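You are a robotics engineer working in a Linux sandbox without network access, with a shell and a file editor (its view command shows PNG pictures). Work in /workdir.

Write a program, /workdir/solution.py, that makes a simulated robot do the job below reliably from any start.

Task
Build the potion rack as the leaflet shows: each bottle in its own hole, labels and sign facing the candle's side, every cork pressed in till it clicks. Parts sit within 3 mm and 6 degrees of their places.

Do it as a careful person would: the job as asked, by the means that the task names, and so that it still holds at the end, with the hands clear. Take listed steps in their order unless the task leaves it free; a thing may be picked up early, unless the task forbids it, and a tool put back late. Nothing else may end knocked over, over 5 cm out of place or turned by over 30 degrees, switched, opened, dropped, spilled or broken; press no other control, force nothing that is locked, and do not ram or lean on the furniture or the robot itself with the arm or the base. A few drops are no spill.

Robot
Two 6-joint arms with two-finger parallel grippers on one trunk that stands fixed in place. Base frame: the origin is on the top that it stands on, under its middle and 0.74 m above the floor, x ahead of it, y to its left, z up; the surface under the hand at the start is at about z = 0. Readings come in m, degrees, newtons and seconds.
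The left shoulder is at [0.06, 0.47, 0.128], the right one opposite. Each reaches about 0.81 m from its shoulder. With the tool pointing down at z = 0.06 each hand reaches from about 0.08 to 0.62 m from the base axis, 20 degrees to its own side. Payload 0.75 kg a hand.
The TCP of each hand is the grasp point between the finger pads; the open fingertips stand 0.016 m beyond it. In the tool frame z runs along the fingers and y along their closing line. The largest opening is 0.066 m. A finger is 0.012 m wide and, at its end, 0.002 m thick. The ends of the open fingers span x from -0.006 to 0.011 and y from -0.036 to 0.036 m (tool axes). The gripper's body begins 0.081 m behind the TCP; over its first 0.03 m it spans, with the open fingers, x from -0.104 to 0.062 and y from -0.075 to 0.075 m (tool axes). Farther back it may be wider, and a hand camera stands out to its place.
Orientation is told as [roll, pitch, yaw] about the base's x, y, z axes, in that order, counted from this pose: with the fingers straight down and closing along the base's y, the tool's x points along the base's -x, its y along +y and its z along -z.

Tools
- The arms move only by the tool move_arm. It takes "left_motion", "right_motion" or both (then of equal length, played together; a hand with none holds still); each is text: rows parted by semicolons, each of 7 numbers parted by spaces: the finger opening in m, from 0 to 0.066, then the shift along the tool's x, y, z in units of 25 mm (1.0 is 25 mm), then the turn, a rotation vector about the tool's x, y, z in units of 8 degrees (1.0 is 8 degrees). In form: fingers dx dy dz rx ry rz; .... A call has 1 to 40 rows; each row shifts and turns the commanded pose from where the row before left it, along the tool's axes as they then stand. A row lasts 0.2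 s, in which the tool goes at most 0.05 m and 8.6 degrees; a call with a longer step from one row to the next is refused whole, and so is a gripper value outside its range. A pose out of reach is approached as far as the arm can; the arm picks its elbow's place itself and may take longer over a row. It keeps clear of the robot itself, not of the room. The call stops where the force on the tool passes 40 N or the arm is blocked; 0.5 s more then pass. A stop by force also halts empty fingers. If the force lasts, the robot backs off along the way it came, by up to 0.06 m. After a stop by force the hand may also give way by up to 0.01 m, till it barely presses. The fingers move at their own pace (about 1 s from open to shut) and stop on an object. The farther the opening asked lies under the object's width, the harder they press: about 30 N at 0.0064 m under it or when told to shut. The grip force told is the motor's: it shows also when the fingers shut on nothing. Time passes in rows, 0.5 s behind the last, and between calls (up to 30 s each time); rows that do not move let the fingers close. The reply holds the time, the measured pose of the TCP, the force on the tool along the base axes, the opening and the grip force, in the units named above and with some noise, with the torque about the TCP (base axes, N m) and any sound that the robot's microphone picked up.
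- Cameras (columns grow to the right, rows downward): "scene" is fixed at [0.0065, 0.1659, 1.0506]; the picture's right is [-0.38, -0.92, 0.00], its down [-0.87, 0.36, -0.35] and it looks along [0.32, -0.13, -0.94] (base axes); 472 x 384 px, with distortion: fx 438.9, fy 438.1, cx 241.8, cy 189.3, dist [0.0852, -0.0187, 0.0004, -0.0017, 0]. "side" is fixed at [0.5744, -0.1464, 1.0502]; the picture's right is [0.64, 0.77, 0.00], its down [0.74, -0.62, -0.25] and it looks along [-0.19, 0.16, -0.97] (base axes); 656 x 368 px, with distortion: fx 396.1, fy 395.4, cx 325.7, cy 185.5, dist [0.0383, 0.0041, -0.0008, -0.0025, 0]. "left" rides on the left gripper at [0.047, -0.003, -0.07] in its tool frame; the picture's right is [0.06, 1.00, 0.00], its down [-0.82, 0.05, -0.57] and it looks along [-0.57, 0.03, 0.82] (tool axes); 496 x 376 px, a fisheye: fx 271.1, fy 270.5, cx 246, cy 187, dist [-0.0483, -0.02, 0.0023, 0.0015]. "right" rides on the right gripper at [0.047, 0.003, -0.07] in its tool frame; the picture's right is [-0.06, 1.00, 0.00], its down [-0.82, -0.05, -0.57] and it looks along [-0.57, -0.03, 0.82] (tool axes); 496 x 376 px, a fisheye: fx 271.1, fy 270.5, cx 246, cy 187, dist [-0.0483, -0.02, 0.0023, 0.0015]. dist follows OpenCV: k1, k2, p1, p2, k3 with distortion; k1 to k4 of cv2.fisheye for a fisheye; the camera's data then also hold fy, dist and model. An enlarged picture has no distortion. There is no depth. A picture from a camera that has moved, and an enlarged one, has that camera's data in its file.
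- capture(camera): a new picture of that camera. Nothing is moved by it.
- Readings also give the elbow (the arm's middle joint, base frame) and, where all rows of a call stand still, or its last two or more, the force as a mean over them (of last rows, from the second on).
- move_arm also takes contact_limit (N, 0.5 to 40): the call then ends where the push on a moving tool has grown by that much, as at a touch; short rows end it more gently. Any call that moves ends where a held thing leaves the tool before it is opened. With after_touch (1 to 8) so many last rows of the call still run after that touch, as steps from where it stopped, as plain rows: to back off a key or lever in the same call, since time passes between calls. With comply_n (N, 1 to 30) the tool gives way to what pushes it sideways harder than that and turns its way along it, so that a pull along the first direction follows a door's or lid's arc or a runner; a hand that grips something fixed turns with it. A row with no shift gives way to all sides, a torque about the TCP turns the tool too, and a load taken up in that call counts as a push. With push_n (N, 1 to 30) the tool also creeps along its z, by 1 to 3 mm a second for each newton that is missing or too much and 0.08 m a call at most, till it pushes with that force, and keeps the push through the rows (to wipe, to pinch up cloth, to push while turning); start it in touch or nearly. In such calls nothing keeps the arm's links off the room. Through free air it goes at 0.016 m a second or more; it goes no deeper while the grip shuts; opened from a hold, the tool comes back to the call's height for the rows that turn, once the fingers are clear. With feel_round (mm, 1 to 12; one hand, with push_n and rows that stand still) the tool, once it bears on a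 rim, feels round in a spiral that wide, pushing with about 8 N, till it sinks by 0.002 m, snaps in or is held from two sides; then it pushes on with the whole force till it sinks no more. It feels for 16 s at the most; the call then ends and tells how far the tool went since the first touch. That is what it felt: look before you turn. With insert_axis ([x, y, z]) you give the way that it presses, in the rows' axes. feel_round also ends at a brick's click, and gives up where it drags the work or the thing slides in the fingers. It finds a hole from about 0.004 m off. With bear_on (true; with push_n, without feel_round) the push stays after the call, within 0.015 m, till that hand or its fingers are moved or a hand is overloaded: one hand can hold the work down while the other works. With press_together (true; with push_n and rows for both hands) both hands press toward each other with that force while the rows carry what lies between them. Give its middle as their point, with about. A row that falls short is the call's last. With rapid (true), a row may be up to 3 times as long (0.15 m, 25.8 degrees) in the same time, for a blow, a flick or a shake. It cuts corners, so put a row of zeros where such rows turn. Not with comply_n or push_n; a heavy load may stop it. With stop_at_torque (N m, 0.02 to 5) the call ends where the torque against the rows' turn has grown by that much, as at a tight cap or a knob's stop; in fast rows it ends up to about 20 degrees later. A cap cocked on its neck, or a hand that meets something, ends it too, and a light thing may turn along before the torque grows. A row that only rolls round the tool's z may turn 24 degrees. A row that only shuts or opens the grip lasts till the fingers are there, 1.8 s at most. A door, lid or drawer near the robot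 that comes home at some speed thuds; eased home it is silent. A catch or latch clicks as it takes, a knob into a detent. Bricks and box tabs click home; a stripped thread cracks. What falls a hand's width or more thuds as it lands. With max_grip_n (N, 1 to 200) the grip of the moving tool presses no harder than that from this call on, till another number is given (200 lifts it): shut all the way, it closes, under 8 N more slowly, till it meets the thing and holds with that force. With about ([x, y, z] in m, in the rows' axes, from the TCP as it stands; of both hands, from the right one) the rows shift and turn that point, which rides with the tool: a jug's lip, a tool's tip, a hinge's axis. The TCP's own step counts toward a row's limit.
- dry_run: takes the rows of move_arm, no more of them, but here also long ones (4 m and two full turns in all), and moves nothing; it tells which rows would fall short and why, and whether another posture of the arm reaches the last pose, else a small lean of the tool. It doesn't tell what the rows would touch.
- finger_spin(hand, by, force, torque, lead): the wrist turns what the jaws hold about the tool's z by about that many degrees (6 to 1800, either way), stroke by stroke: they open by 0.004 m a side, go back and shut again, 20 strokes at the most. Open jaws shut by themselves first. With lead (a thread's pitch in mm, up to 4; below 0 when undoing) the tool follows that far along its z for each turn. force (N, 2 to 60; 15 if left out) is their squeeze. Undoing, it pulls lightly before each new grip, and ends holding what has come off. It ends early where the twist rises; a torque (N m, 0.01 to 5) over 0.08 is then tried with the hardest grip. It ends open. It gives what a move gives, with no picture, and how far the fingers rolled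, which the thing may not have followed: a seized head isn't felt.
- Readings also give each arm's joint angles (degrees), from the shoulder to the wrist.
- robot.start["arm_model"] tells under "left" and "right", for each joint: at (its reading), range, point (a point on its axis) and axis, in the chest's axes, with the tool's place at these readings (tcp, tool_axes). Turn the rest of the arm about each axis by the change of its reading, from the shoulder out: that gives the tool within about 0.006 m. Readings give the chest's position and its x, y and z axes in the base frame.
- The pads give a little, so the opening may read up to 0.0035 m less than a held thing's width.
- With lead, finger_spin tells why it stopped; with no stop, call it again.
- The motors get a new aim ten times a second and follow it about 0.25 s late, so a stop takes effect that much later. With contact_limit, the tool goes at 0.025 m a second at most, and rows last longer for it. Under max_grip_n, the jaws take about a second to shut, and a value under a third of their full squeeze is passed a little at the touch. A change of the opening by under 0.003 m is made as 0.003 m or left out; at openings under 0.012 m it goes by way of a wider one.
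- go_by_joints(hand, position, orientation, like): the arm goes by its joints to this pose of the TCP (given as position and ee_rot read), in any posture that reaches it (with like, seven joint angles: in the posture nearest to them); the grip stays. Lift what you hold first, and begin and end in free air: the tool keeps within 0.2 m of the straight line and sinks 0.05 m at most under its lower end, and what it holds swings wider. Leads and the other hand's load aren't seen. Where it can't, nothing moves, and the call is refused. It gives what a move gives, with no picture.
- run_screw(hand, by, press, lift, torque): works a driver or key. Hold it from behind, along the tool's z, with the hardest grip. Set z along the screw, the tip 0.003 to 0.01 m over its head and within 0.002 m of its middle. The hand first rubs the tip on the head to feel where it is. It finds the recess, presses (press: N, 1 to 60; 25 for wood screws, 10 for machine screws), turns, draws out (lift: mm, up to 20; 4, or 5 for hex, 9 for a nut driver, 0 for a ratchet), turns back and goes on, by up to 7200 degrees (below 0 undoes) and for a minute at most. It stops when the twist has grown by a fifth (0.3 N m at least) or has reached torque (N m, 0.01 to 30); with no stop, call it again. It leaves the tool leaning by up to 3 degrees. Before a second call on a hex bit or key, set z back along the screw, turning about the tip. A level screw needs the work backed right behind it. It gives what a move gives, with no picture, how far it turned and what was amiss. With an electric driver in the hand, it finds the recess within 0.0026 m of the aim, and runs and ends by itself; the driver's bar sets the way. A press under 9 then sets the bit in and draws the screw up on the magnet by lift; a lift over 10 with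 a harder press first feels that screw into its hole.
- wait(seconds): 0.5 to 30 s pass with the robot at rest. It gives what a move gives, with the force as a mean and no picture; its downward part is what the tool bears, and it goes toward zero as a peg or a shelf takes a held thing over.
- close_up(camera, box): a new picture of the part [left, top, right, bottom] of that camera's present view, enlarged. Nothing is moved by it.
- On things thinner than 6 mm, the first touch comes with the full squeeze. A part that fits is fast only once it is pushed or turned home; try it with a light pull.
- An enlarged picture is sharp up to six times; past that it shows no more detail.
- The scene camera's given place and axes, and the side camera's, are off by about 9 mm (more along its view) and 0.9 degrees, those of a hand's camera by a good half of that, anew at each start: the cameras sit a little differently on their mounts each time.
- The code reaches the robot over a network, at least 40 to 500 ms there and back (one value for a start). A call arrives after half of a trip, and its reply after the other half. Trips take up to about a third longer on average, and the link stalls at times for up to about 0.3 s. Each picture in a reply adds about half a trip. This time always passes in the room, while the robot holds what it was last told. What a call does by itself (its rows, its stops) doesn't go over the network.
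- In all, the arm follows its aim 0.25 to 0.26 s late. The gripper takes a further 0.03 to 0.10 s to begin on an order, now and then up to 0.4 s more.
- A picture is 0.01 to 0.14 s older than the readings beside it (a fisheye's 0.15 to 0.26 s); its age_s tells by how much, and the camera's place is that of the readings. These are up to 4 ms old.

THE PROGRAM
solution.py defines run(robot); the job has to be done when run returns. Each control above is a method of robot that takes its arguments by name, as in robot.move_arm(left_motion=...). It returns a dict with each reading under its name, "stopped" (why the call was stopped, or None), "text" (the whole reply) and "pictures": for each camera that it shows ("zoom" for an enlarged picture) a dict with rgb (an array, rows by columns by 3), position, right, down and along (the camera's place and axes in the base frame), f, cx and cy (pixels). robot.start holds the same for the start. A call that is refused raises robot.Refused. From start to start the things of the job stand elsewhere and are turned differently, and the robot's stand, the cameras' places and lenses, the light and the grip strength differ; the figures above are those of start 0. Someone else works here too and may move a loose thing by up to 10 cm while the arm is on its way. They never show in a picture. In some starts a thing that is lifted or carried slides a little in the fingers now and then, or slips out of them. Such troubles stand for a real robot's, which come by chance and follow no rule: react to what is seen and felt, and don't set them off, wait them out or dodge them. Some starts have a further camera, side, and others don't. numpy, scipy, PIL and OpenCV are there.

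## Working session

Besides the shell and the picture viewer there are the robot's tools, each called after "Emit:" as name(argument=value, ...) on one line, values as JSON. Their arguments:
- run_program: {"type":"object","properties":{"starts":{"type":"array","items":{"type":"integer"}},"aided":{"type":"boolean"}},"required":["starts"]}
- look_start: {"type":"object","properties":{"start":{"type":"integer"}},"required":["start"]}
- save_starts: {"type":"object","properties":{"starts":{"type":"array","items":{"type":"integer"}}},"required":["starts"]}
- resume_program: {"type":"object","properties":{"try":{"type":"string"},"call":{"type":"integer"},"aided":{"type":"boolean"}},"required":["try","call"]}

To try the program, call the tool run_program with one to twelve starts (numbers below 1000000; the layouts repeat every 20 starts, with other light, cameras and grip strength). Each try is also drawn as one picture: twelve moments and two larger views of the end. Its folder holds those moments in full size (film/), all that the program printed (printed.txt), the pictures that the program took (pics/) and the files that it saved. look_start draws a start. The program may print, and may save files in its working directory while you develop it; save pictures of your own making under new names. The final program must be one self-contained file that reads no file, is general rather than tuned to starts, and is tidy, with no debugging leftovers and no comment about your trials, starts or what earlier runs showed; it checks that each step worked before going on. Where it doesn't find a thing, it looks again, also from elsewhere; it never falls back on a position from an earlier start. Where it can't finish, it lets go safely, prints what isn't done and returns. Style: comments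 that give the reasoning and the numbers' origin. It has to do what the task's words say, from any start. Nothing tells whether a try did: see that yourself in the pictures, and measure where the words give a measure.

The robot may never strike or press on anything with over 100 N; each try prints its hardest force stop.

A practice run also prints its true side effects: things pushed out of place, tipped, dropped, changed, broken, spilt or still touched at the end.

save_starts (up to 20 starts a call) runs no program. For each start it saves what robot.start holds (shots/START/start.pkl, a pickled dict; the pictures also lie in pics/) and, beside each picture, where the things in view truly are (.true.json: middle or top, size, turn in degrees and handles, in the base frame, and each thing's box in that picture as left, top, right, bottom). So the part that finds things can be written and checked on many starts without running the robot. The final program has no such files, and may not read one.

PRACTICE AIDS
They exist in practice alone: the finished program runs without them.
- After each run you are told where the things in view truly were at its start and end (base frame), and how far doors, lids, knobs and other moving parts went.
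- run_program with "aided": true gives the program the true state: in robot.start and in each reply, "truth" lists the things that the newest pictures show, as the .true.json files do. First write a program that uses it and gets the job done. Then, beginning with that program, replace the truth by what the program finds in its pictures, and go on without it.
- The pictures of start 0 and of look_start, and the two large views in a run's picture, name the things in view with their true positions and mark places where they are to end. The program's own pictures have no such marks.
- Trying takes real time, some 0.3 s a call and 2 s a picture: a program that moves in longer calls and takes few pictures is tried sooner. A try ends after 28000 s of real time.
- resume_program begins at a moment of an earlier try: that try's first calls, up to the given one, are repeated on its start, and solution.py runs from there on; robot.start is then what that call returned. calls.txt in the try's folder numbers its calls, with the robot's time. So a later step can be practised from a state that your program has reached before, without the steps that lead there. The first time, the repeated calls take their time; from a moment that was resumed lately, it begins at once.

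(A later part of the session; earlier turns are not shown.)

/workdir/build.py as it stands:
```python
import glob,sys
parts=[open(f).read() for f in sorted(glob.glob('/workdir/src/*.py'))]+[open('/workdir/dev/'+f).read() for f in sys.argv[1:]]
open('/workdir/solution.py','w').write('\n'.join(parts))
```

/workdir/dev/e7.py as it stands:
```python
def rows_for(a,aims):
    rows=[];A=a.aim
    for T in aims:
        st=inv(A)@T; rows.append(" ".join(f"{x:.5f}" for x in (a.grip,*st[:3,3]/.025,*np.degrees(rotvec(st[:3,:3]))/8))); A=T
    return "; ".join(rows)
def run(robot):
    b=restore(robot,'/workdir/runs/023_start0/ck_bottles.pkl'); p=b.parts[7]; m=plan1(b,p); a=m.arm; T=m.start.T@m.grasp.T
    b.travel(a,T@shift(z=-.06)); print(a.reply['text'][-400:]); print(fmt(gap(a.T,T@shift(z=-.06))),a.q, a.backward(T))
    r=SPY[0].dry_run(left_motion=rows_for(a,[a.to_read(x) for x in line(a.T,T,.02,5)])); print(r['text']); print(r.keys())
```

Emit:
resume_program(try="023_start0", call=393)

```text
start 0: the program ran to its end; ended at 554 s after 3 calls; force stops 0; side effects: none; picture: runs/025_start0/film.png
truly, at the start (base frame, m): rack end middle [0.46, 0.275, 0.069], turned -90.0 degrees; rack end middle [0.46, -0.305, 0.069], turned -90.0 degrees; holed shelf middle [0.237, -0.015, 0.018], turned -90.0 degrees; potion bottle middle [0.574, 0.299, 0.033], turned -45.0 degrees; potion bottle middle [0.211, -0.394, 0.033], turned -139.0 degrees; potion bottle middle [0.264, 0.26, 0.041], turned 153.0 degrees; potion bottle middle [0.486, -0.163, 0.041], turned -86.0 degrees; potions sign middle [0.47, -0.015, 0.027], turned -90.0 degrees; resin candle middle [0.563, -0.291, 0.03], turned 22.0 degrees; cork stopper middle [0.171, -0.088, 0.01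], turned 13.0 degrees; cork stopper middle [0.219, -0.275, 0.018], turned 14.0 degrees; cork stopper middle [0.374, 0.2, 0.018], turned 121.0 degrees; cork stopper middle [0.305, -0.228, 0.018], turned 58.0 degrees; potion rack plinth middle [0.335, -0.015, 0.015], turned -90.0 degrees; potion project board middle [0.355, -0.015, 0.008], turned -90.0 degrees; potion leaflet middle [0.616, -0.015, 0.133], turned -90.0 degrees
truly, at the end (base frame, m): rack end middle [0.347, 0.084, 0.074], turned -90.0 degrees; rack end middle [0.347, -0.11, 0.074], turned -90.0 degrees; holed shelf middle [0.347, -0.014, 0.041], turned -90.0 degrees; potion bottle middle [0.347, 0.055, 0.054], turned -90.0 degrees; potion bottle middle [0.347, 0.009, 0.054], turned -90.0 degrees; potion bottle middle [0.347, -0.037, 0.054], turned -90.0 degrees; potion bottle middle [0.347, -0.083, 0.054], turned -89.0 degrees; potions sign middle [0.47, -0.015, 0.027], turned -90.0 degrees; resin candle middle [0.563, -0.291, 0.03], turned 22.0 degrees; cork stopper middle [0.171, -0.088, 0.01], turned 13.0 degrees; cork stopper middle [0.219, -0.275, 0.018], turned 14.0 degrees; cork stopper middle [0.374, 0.2, 0.018], turned 121.0 degrees; cork stopper middle [0.305, -0.228, 0.018], turned 58.0 degrees; potion rack plinth middle [0.335, -0.015, 0.015], turned -90.0 degrees; potion project board middle [0.355, -0.015, 0.008], turned -90.0 degrees; cotton napkin middle [0.354, -0.488, 0.023], its own corners [[0.36, -0.498, 0.001], [0.314, -0.585, 0.001], [0.379, -0.514, 0.001], [0.401, -0.366, 0.001]], 21% lying open
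cork of the green bottle plan 0.96 ('left', array([  0., -10.,   0.]), 0.035, 0.035) 0.11
, -0.7]
right_contact_force: [2.3, 2.0, 0.5]
right_wrist_torque: [0.05, -0.09, 0.0]
right_opening: 0.0459
right_gripper_force: 0.0
right_joint angles: [32.1, -30.6, 0.0, 115.6, 0.0, 92.2, 32.7]
right_elbow: [-0.0261, -0.524, 0.4161]
left joints allow a turn about the tool's z of: [220.0, -120.0]
chest position: [-0.0, -0.0001, 0.1283]
chest axes: [[1.0, 0.0, 0.0], [0.0, 1.0, 0.0], [0.0, 0.0, 1.0]]
[ 0.51  0.84  4.13 46.97 42.24 40.4 ] [-76.677  45.982  52.153   7.339  78.156 -51.345] [-81.358  33.432  47.634   8.09   69.436 -51.782]
every row is in reach
dict_keys(['stopped', 'text', 'every row is in reach', 'pictures'])
```

```bash
cd /workdir && sed -i "s/print(a.reply\['text'\]\[-400:\])/print(a.reply['text'][:520]); print('aim',a.aim[:3,3],a.backward(a.aim))/; s/^    b.travel(a,T@shift(z=-.06));/    b.go(b.arms[0],b.arms[0].home); legs=route(a,T@shift(z=-.06),b.obstacles(a)); print([(len(l),l[-1][:3,3].round(3),a.joints_for(l[-1]).round()) for l in legs]); print(SPY[0].dry_run(left_motion=rows_for(a,[a.to_read(x) for x in sum(legs,[])[::2]]))['text']); a.follow(legs);/" dev/e7.py && python build.py hooks.py e7.py
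```

```text
(no output)
```

Emit:
resume_program(try="023_start0", call=393)

```text
start 0: the program ran to its end; ended at 554 s after 4 calls; force stops 0; side effects: none; picture: runs/026_start0/film.png
truly, at the start (base frame, m): rack end middle [0.46, 0.275, 0.069], turned -90.0 degrees; rack end middle [0.46, -0.305, 0.069], turned -90.0 degrees; holed shelf middle [0.237, -0.015, 0.018], turned -90.0 degrees; potion bottle middle [0.574, 0.299, 0.033], turned -45.0 degrees; potion bottle middle [0.211, -0.394, 0.033], turned -139.0 degrees; potion bottle middle [0.264, 0.26, 0.041], turned 153.0 degrees; potion bottle middle [0.486, -0.163, 0.041], turned -86.0 degrees; potions sign middle [0.47, -0.015, 0.027], turned -90.0 degrees; resin candle middle [0.563, -0.291, 0.03], turned 22.0 degrees; cork stopper middle [0.171, -0.088, 0.01], turned 13.0 degrees; cork stopper middle [0.219, -0.275, 0.018], turned 14.0 degrees; cork stopper middle [0.374, 0.2, 0.018], turned 121.0 degrees; cork stopper middle [0.305, -0.228, 0.018], turned 58.0 degrees; potion rack plinth middle [0.335, -0.015, 0.015], turned -90.0 degrees; potion project board middle [0.355, -0.015, 0.008], turned -90.0 degrees; potion leaflet middle [0.616, -0.015, 0.133], turned -90.0 degrees
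truly, at the end (base frame, m): rack end middle [0.347, 0.084, 0.074], turned -90.0 degrees; rack end middle [0.347, -0.11, 0.074], turned -90.0 degrees; holed shelf middle [0.347, -0.014, 0.041], turned -90.0 degrees; potion bottle middle [0.347, 0.055, 0.054], turned -90.0 degrees; potion bottle middle [0.347, 0.009, 0.054], turned -90.0 degrees; potion bottle middle [0.347, -0.037, 0.054], turned -90.0 degrees; potion bottle middle [0.347, -0.083, 0.054], turned -89.0 degrees; potions sign middle [0.47, -0.015, 0.027], turned -90.0 degrees; resin candle middle [0.563, -0.291, 0.03], turned 22.0 degrees; cork stopper middle [0.171, -0.088, 0.01], turned 13.0 degrees; cork stopper middle [0.219, -0.275, 0.018], turned 14.0 degrees; cork stopper middle [0.374, 0.2, 0.018], turned 121.0 degrees; cork stopper middle [0.305, -0.228, 0.018], turned 58.0 degrees; potion rack plinth middle [0.335, -0.015, 0.015], turned -90.0 degrees; potion project board middle [0.355, -0.015, 0.008], turned -90.0 degrees; cotton napkin middle [0.354, -0.488, 0.023], its own corners [[0.36, -0.498, 0.001], [0.314, -0.585, 0.001], [0.379, -0.514, 0.001], [0.401, -0.366, 0.001]], 21% lying open
cork of the green bottle plan 0.96 ('left', array([  0., -10.,   0.]), 0.035, 0.035) 0.14
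[(1, array([0.237, 0.362, 0.247]), array([-32., 105., 101.,   2.,  95., -33.])), (24, array([ 0.163, -0.083,  0.085]), array([-83.,  38.,  46.,   8.,  76., -54.])), (1, array([ 0.163, -0.083,  0.085]), array([-83.,  38.,  46.,   8.,  76., -54.]))]
left hand would fall short: row 12, 13 (row 12: the arm would meet the robot's body; short by 0.019 m and 1.0 degrees; no clear posture reaches the last pose from here; it does with the tool turned by [-25.0, 15.0, -5.0] degrees about the base axes)
clock: 553.6
left_position: [0.2066, -0.0411, 0.1186]
left_ee_rot: [0.5, -9.2, -26.6]
left_contact_force: [-2.9, 8.5, -1.7]
left_wrist_torque: [0.01, 0.04, 0.0]
left_opening: 0.0459
left_gripper_force: 0.0
left_joint angles: [76.7, 33.1, 0.0, 62.8, -7.5, 78.7, 51.3]
left_elbow: [0.1091, 0.262, 0.3469]
left hand out of reach, approached as far as the arm can: row 23 (row 23: the arm would meet the robot's body; short by 0.023 m and 1.0 degrees)
right_position: [0.2343, -0.3605, 0.2434]
right_ee_rot: [1.6, -2.3, -0.5
aim [ 0.156 -0.087  0.088] [-83.075  38.456  45.109   8.338  75.514 -53.917]
[ 0.78  0.71  4.07 46.98 41.78 40.4 ] [-76.758  45.71   51.688   7.524  78.579 -51.339] [-81.358  33.432  47.634   8.09   69.436 -51.782]
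every row is in reach
dict_keys(['stopped', 'text', 'every row is in reach', 'pictures'])
```

```bash
cd /workdir && ls -la . src dev && wc -l src/*.py dev/*.py && cat src/10_math.py src/20_shapes.py src/30_parts.py
```

```text
.:
total 168
drwxr-xr-x  8 agent agent  4096 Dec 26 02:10 .
drwxr-xr-x 22 root  root   4096 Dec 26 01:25 ..
-rw-r--r--  1 agent agent   199 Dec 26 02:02 build.py
drwxr-xr-x  2 agent agent  4096 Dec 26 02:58 dev
-rw-r--r--  1 agent agent   761 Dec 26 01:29 mont.py
-rw-r--r--  1 agent agent   411 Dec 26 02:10 ov.py
drwxr-xr-x  2 agent agent  4096 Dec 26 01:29 pics
drwxr-xr-x 29 agent agent  4096 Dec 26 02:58 runs
drwxr-xr-x 22 agent agent  4096 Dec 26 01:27 shots
-rw-r--r--  1 agent agent   408 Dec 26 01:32 show.py
-rw-r--r--  1 agent agent 66272 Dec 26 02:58 solution.py
drwxr-xr-x  2 agent agent  4096 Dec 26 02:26 src
drwxr-xr-x  3 agent agent  4096 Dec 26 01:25 start0
-rw-r--r--  1 agent agent   844 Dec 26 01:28 summ.py
-rw-r--r--  1 agent agent 41622 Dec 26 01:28 summ.txt
-rw-r--r--  1 agent agent   655 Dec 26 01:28 summ2.py

dev:
total 7584
drwxr-xr-x 2 agent agent    4096 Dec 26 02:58 .
drwxr-xr-x 8 agent agent    4096 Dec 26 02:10 ..
-rw-r--r-- 1 agent agent 7640662 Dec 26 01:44 a1.pkl
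-rw-r--r-- 1 agent agent     924 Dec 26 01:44 a1.py
-rw-r--r-- 1 agent agent     724 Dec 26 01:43 a2.py
-rw-r--r-- 1 agent agent    2150 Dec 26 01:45 a3.py
-rw-r--r-- 1 agent agent     349 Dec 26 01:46 a4.py
-rw-r--r-- 1 agent agent     942 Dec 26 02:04 c1.py
-rw-r--r-- 1 agent agent    1240 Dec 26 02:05 c2.py
-rw-r--r-- 1 agent agent    2867 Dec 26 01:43 col.py
-rw-r--r-- 1 agent agent    1536 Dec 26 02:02 e1.py
-rw-r--r-- 1 agent agent    2172 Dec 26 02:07 e2.py
-rw-r--r-- 1 agent agent    1398 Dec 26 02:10 e3.py
-rw-r--r-- 1 agent agent     934 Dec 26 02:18 e4.py
-rw-r--r-- 1 agent agent     547 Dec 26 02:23 e5.py
-rw-r--r-- 1 agent agent     350 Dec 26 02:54 e6.py
-rw-r--r-- 1 agent agent     884 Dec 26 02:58 e7.py
-rw-r--r-- 1 agent agent     822 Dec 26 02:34 e8.py
-rw-r--r-- 1 agent agent    2862 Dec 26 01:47 f1.py
-rw-r--r-- 1 agent agent    1056 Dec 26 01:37 g1.py
-rw-r--r-- 1 agent agent    1592 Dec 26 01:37 g2.py
-rw-r--r-- 1 agent agent    5628 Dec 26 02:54 hooks.py
-rw-r--r-- 1 agent agent    1664 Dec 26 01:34 kin.py
-rw-r--r-- 1 agent agent    1941 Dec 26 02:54 lib.py
-rw-r--r-- 1 agent agent     967 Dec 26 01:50 m1.py
-rw-r--r-- 1 agent agent     713 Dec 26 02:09 m2.py
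-rw-r--r-- 1 agent agent    1459 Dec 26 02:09 meas.py
-rw-r--r-- 1 agent agent    2479 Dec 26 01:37 rect.py
-rw-r--r-- 1 agent agent     586 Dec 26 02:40 t1.py
-rw-r--r-- 1 agent agent    3088 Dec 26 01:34 x_base.py

src:
total 88
drwxr-xr-x 2 agent agent  4096 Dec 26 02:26 .
drwxr-xr-x 8 agent agent  4096 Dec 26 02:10 ..
-rw-r--r-- 1 agent agent  2952 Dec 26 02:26 10_math.py
-rw-r--r-- 1 agent agent  4799 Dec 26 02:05 20_shapes.py
-rw-r--r-- 1 agent agent  4266 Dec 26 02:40 30_parts.py
-rw-r--r-- 1 agent agent 11842 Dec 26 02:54 40_vision.py
-rw-r--r-- 1 agent agent 12664 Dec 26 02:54 50_arm.py
-rw-r--r-- 1 agent agent  2347 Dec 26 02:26 55_calibrate.py
-rw-r--r-- 1 agent agent  5713 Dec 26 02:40 60_room.py
-rw-r--r-- 1 agent agent  3255 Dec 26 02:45 62_kinds.py
-rw-r--r-- 1 agent agent  1486 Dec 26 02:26 70_bench.py
-rw-r--r-- 1 agent agent  3558 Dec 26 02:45 72_plan.py
-rw-r--r-- 1 agent agent  6866 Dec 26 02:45 75_hands.py
   109 src/10_math.py
   103 src/20_shapes.py
    95 src/30_parts.py
   214 src/40_vision.py
   230 src/50_arm.py
    48 src/55_calibrate.py
   117 src/60_room.py
    57 src/62_kinds.py
    35 src/70_bench.py
    72 src/72_plan.py
   143 src/75_hands.py
    18 dev/a1.py
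    13 dev/a2.py
    32 dev/a3.py
     6 dev/a4.py
    15 dev/c1.py
    19 dev/c2.py
    38 dev/col.py
    30 dev/e1.py
    35 dev/e2.py
    16 dev/e3.py
    12 dev/e4.py
     7 dev/e5.py
     9 dev/e6.py
     9 dev/e7.py
    11 dev/e8.py
    47 dev/f1.py
    19 dev/g1.py
    27 dev/g2.py
    78 dev/hooks.py
    35 dev/kin.py
    38 dev/lib.py
    14 dev/m1.py
    10 dev/m2.py
    18 dev/meas.py
    43 dev/rect.py
     8 dev/t1.py
    54 dev/x_base.py
  1884 total
import collections
import functools
import itertools
import math

import cv2
import numpy as np
from scipy.spatial import ConvexHull
from scipy.spatial.transform import Rotation

MM = 0.001
EX, EY, EZ = np.eye(3)
DOWN = np.diag([-1.0, 1.0, -1.0])       # the tool's axes at roll = pitch = yaw = 0


# ------------------------------------------------------------------ poses (4 x 4 matrices)

def rot(axes, *degrees):
    """Turns about the named axes, each as the turns before have left it."""
    R = np.eye(3)
    for axis, angle in zip(axes, degrees):
        c, s = math.cos(math.radians(angle)), math.sin(math.radians(angle))
        R = R @ (((1, 0, 0), (0, c, -s), (0, s, c)) if axis == "x" else
                 ((c, 0, s), (0, 1, 0), (-s, 0, c)) if axis == "y" else ((c, -s, 0), (s, c, 0), (0, 0, 1)))
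    return R


def turn(vector):
    return cv2.Rodrigues(np.array(vector, float))[0]


def rotvec(R):
    return Rotation.from_matrix(R).as_rotvec()


def unit(v):
    return v / np.maximum(np.linalg.norm(v, axis=-1, keepdims=True), 1e-12)


def pose(R=np.eye(3), p=(0, 0, 0)):
    T = np.eye(4)
    T[:3, :3], T[:3, 3] = R, p
    return T


def shift(x=0.0, y=0.0, z=0.0):
    return pose(p=(x, y, z))


def inv(T):
    return pose(T[:3, :3].T, -T[:3, :3].T @ T[:3, 3])


def apply(T, points):
    return np.asarray(points, float) @ T[:3, :3].T + T[:3, 3]


def nudge(T, d):
    """T turned by d[:3] about its own origin and shifted by d[3:], both in the outer frame's axes."""
    return pose(turn(d[:3]) @ T[:3, :3], T[:3, 3] + d[3:])


def gap(A, B):
    """The d with nudge(B, d) == A."""
    return np.r_[rotvec(A[:3, :3] @ B[:3, :3].T), A[:3, 3] - B[:3, 3]]


def blend(A, B, t):
    return nudge(A, gap(B, A) * t)


def skew(v):
    return np.array([[0, -v[2], v[1]], [v[2], 0, -v[0]], [-v[1], v[0], 0]])


def spread(degrees, mm):
    """A pose covariance from standard deviations: one or three for the turn, one or three for the shift."""
    return np.diag(np.r_[np.radians(degrees) * np.ones(3), np.multiply(mm, MM) * np.ones(3)] ** 2)


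def about(cov, pivot, T):
    """A covariance given at the origin and in the axes of the pose pivot, as that of a thing at T fixed to it."""
    A = np.eye(6)
    A[3:, :3] = -skew(T[:3, 3] - pivot[:3, 3])
    A = A @ np.kron(np.eye(2), pivot[:3, :3])
    return A @ cov @ A.T


def tilt_of(T):
    """Degrees between a pose's z and the vertical."""
    return np.degrees(np.arccos(np.clip(T[2, 2], -1, 1)))


def raised(T, height):
    return shift(z=height) @ T


def degrees_between(A, B):
    return np.degrees(np.linalg.norm(gap(A, B)[:3]))


def distance_between(A, B):
    return np.linalg.norm(A[:3, 3] - B[:3, 3])


def line(A, B, step, degrees):
    """Poses from just after A up to B, no farther apart than that."""
    count = max(1, math.ceil(max(distance_between(A, B) / step, degrees_between(A, B) / degrees)))
    return [blend(A, B, (i + 1) / count) for i in range(count)]

# ------------------------------------------------------------------ shapes

TONES = (None, "red", "green", "blue", "purple", "orange", "slate", "black")


class Shape:
    """A part as the cameras see it: its edges, each with the normals of its two faces, and convex solids that
    hide what lies behind them. It is built in mm and kept in m."""

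    def __init__(self, tone=None):
        self.tone = tone                # the colour expected just inside the edges that are added next
        self.rows, self.solids, self.corners = [], [], []

    def edge(self, a, b, n1, n2, smooth=False):
        """Long edges are kept in pieces, so that those outside a picture can be left out."""
        stops = np.linspace(a, b, 2 + int(np.linalg.norm(np.subtract(b, a)) / 47)) * MM
        self.rows += [np.r_[p, q, n1, n2, smooth, TONES.index(self.tone)] for p, q in zip(stops, stops[1:])]

    def add(self, other, T=np.eye(4)):
        """Take in a finished shape at a pose."""
        E, R = other.edges, T[:3, :3].T
        self.rows += list(np.c_[apply(T, E[:, :3]), apply(T, E[:, 3:6]), E[:, 6:9] @ R, E[:, 9:12] @ R, E[:, 12:]])
        self.solids += [planes @ inv(T) for planes in other.solids]
        self.corners += [apply(T, points) for points in other.corners]
        return self

    def solid(self, points):
        points = np.array(points, float) * MM
        self.solids.append(np.unique(ConvexHull(points).equations.round(6), axis=0))
        self.corners.append(points)
        return self

    def loft(self, low, high, smooth=False, rims=(True, True)):
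        """The wall between two outlines that run anticlockwise seen from the high side (clockwise for a hole)."""
        low, high = np.array(low, float), np.array(high, float)
        low2, high2 = np.roll(low, -1, 0), np.roll(high, -1, 0)
        normals = unit(np.cross(low2 - low + high2 - high, high - low + high2 - low2))
        axis = unit(np.cross(low, low2).sum(0) + np.cross(high, high2).sum(0))
        axis *= np.sign(axis @ (high - low).mean(0))
        for i, n in enumerate(normals):
            self.edge(low[i], high[i], normals[i - 1], n, smooth)
            if rims[0]:
                self.edge(low[i], low2[i], n, -axis)
            if rims[1]:
                self.edge(high[i], high2[i], n, axis)
        return self

    def plate(self, outline, z0, z1, axes=np.eye(3), solid=True, **options):
        """An outline drawn out from z0 to z1; the rows of axes are the directions of its x, y and z."""
        low, high = (np.c_[outline, np.full(len(outline), z)] @ axes for z in (z0, z1))
        if solid:
            self.solid(np.r_[low, high])
        return self.loft(low, high, **options)

    def face(self, outline, z):
        """The outline of an upward face, whatever lies beyond it."""
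        for a, b in zip(outline, np.roll(outline, -1, 0)):
            outward = unit(np.array([b[1] - a[1], a[0] - b[0], 0]))
            self.edge(np.r_[a, z], np.r_[b, z], EZ, unit(0.05 * outward - EZ))
        return self

    def lathe(self, r0, z0, r1, z1, **options):
        low, high = np.c_[circle(r0), np.full(32, z0)], np.c_[circle(r1), np.full(32, z1)]
        return self.solid(np.r_[low[::2], high[::2]]).loft(low, high, smooth=True, **options)

    def done(self):
        self.edges = np.array(self.rows).reshape(-1, 14)
        self.points = np.concatenate(self.corners)
        self.middle = (self.points.min(0) + self.points.max(0)) / 2
        self.radius = np.linalg.norm(self.points - self.middle, axis=1).max()
        return self

    def hides(self, eye, points, margin):
        """Which of the points lie behind a solid grown by margin; eye and points are in the shape's frame."""
        hidden = np.zeros(len(points), bool)
        for planes in self.solids:
            outside = planes[:, :3] @ eye + planes[:, 3] - margin
            rate = (points - eye) @ planes[:, :3].T
            at = -outside / np.where(np.abs(rate) < 1e-12, 1e-12, rate)
            enter = np.where(rate < 0, at, 0).max(1)
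            hidden |= enter < np.where(rate >= 0, at, 1).min(1).clip(max=1)
        return hidden

    def distance(self, points):
        """How far each point lies outside the shape (a little less than that off its corners)."""
        return np.min([(points @ planes[:, :3].T + planes[:, 3]).max(1) for planes in self.solids], axis=0)


def circle(r, x=0.0, y=0.0):
    a = np.arange(32) * np.pi / 16
    return np.c_[x + r * np.cos(a), y + r * np.sin(a)]


def rect(half_x, half_y, x=0.0, y=0.0):
    return np.array([(-1, -1), (1, -1), (1, 1), (-1, 1)]) * (half_x, half_y) + (x, y)


def mirrored(half):
    """An anticlockwise outline from its right half, given from the bottom up."""
    half = np.array(half, float)
    return np.r_[half, half[::-1] * (-1, 1)]


# ------------------------------------------------------------------ the kit (mm, measured in enlarged pictures)
# Every part's frame is that of its place in the finished rack: z up, x away from the candle's side, the origin in
# the middle of the underside. The plinth's and the board's origins lie in their top faces.

def block(half_x, half_y, z0, z1, x=0.0, y=0.0):
    return np.concatenate([np.c_[rect(half_x, half_y, x, y), [z] * 4] for z in (z0, z1)])


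def plinth_shape():
    s = Shape("slate").solid(block(42, 118, -13, 0))
    for outline in (rect(42, 118), rect(18.2, 3.2, 12, 97)[::-1], rect(18.2, 3.2, 12, -97)[::-1],
                    circle(8.3, -29, -62)[::-1]):
        s.face(outline, 0)
    return s.done()


def shelf_shape():
    s = Shape("orange").plate(rect(27, 108), 0, 4, solid=False)
    holes = [(3.4, -97)] + [(15.5, y) for y in (-69, -23, 23, 69)] + [(3.4, 97)]
    for half, y in holes:
        s.plate(rect(15.5, half, 0, y)[::-1], 0, 4, solid=False)
    sides = [-108] + [y + k * half for half, y in holes for k in (-1, 1)] + [108]
    for a, b in zip(sides[::2], sides[1::2]):
        s.solid(block(16, (b - a) / 2, 0, 4, 0, (a + b) / 2))
    for x in (-21.25, 21.25):
        s.solid(block(5.75, 108, 0, 4, x))
    return s.done()


def upright_plate(tone, half, pieces, thickness, axes):
    """A flat part on edge, from the right half of its outline and the stretches of that which span convex pieces."""
    s, half = Shape(tone), np.array(half, float)
    s.plate(mirrored(half), -thickness / 2, thickness / 2, axes, solid=False)
    for piece in pieces:
        outline = mirrored(half[piece])
        s.solid(np.concatenate([np.c_[outline, [k * thickness / 2] * len(outline)] @ axes for k in (-1, 1)]))
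    return s.done()


def end_shape():
    half = [(16.3, 0), (18, 1.7), (18, 9), (27, 9), (27, 27), (15.3, 27), (10.4, 117), (6.4, 123), (2.4, 118),
            (2.4, 107)]
    return upright_plate("black", half, ([0, 1, 2], [3, 4], [5, 6, 7]), 6, np.array([EX, EZ, -EY]))


def sign_shape():
    half = [(91.7, 0), (93.5, 2.5), (93.5, 6), (100.5, 6), (100.5, 2.5), (102.3, 0), (108, 0), (108, 24), (41, 38)]
    return upright_plate("purple", half, ([0, 2], [2, 6, 7, 8]), 4, np.array([EY, EZ, EX]))


def bottle_shape(tone):
    """The 30 mm body has rounded edges, so its outline is that of a slightly smaller box."""
    s = Shape(tone).plate(rect(14.8, 14.8), 0.2, 53).lathe(8.7, 53, 8.7, 63.8, rims=(False, False)).lathe(10, 63.8, 10, 66)
    return s.add(Shape().face(circle(6.4)[::-1], 66).solid(block(1, 1, 1, 2)).done()).done()


def cork_shape():
    return Shape().lathe(6.2, 0.4, 6.2, 8.1, rims=(True, False)).lathe(9.5, 8.1, 9.5, 18.6).done()


def candle_shape():
    s = Shape().lathe(8, 0.2, 8, 43.3)
    return s.lathe(0.8, 43.3, 3.3, 49.3, rims=(False, False)).lathe(3.3, 49.3, 0.4, 60, rims=(False, False)).done()


def board_shape():
    return Shape().solid(block(165, 330, -8, 0)).face(rect(165, 330), 0).done()


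# A finger's sections as (z, x from, x to, y from, y to) in the tool frame, y counted from half the opening.
FINGER = ((-81, -22, 22, 3, 24), (-48, -29, 29, 5, 24), (-20, -15.25, 14.8, 3.6, 18), (16, -2.2, 7.8, 0, 1.7))


def finger_sections(opening):
    return [[np.c_[rect((x1 - x0) / 2, (y1 - y0) / 2, (x0 + x1) / 2, side * ((y0 + y1) / 2 + opening / MM / 2)), [z] * 4]
             for z, x0, x1, y0, y1 in FINGER] for side in (1, -1)]


def fingers_shape(opening):
    s = Shape("black")
    for base, root, middle, tip in finger_sections(opening):
        s.solid(np.r_[base, root, middle]).solid(np.r_[middle, tip]).loft(middle, tip, rims=(False, True))
    return s.done()


PLINTH, SHELF, END, SIGN, BOARD = plinth_shape(), shelf_shape(), end_shape(), sign_shape(), board_shape()
CORK, CANDLE = cork_shape(), candle_shape()
COLOURS = ("green", "purple", "red", "blue")
BOTTLES = {colour: bottle_shape(colour) for colour in COLOURS}
BOARD_TOP, PLINTH_TOP = 8 * MM, 21 * MM
BOARD_RGB = np.array([150.0, 100.0, 60.0])
# Where the kit is laid out on its board, from the middle of the plinth's top.
BOARD_AT, SHELF_AT, SIGN_AT = shift(0.02, 0, -0.013), shift(-0.098, 0, -0.005), shift(0.135, 0, -0.013)
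END_AT = {side: shift(0.125, 0.29 * side, -0.013) for side in (1, -1)}
```

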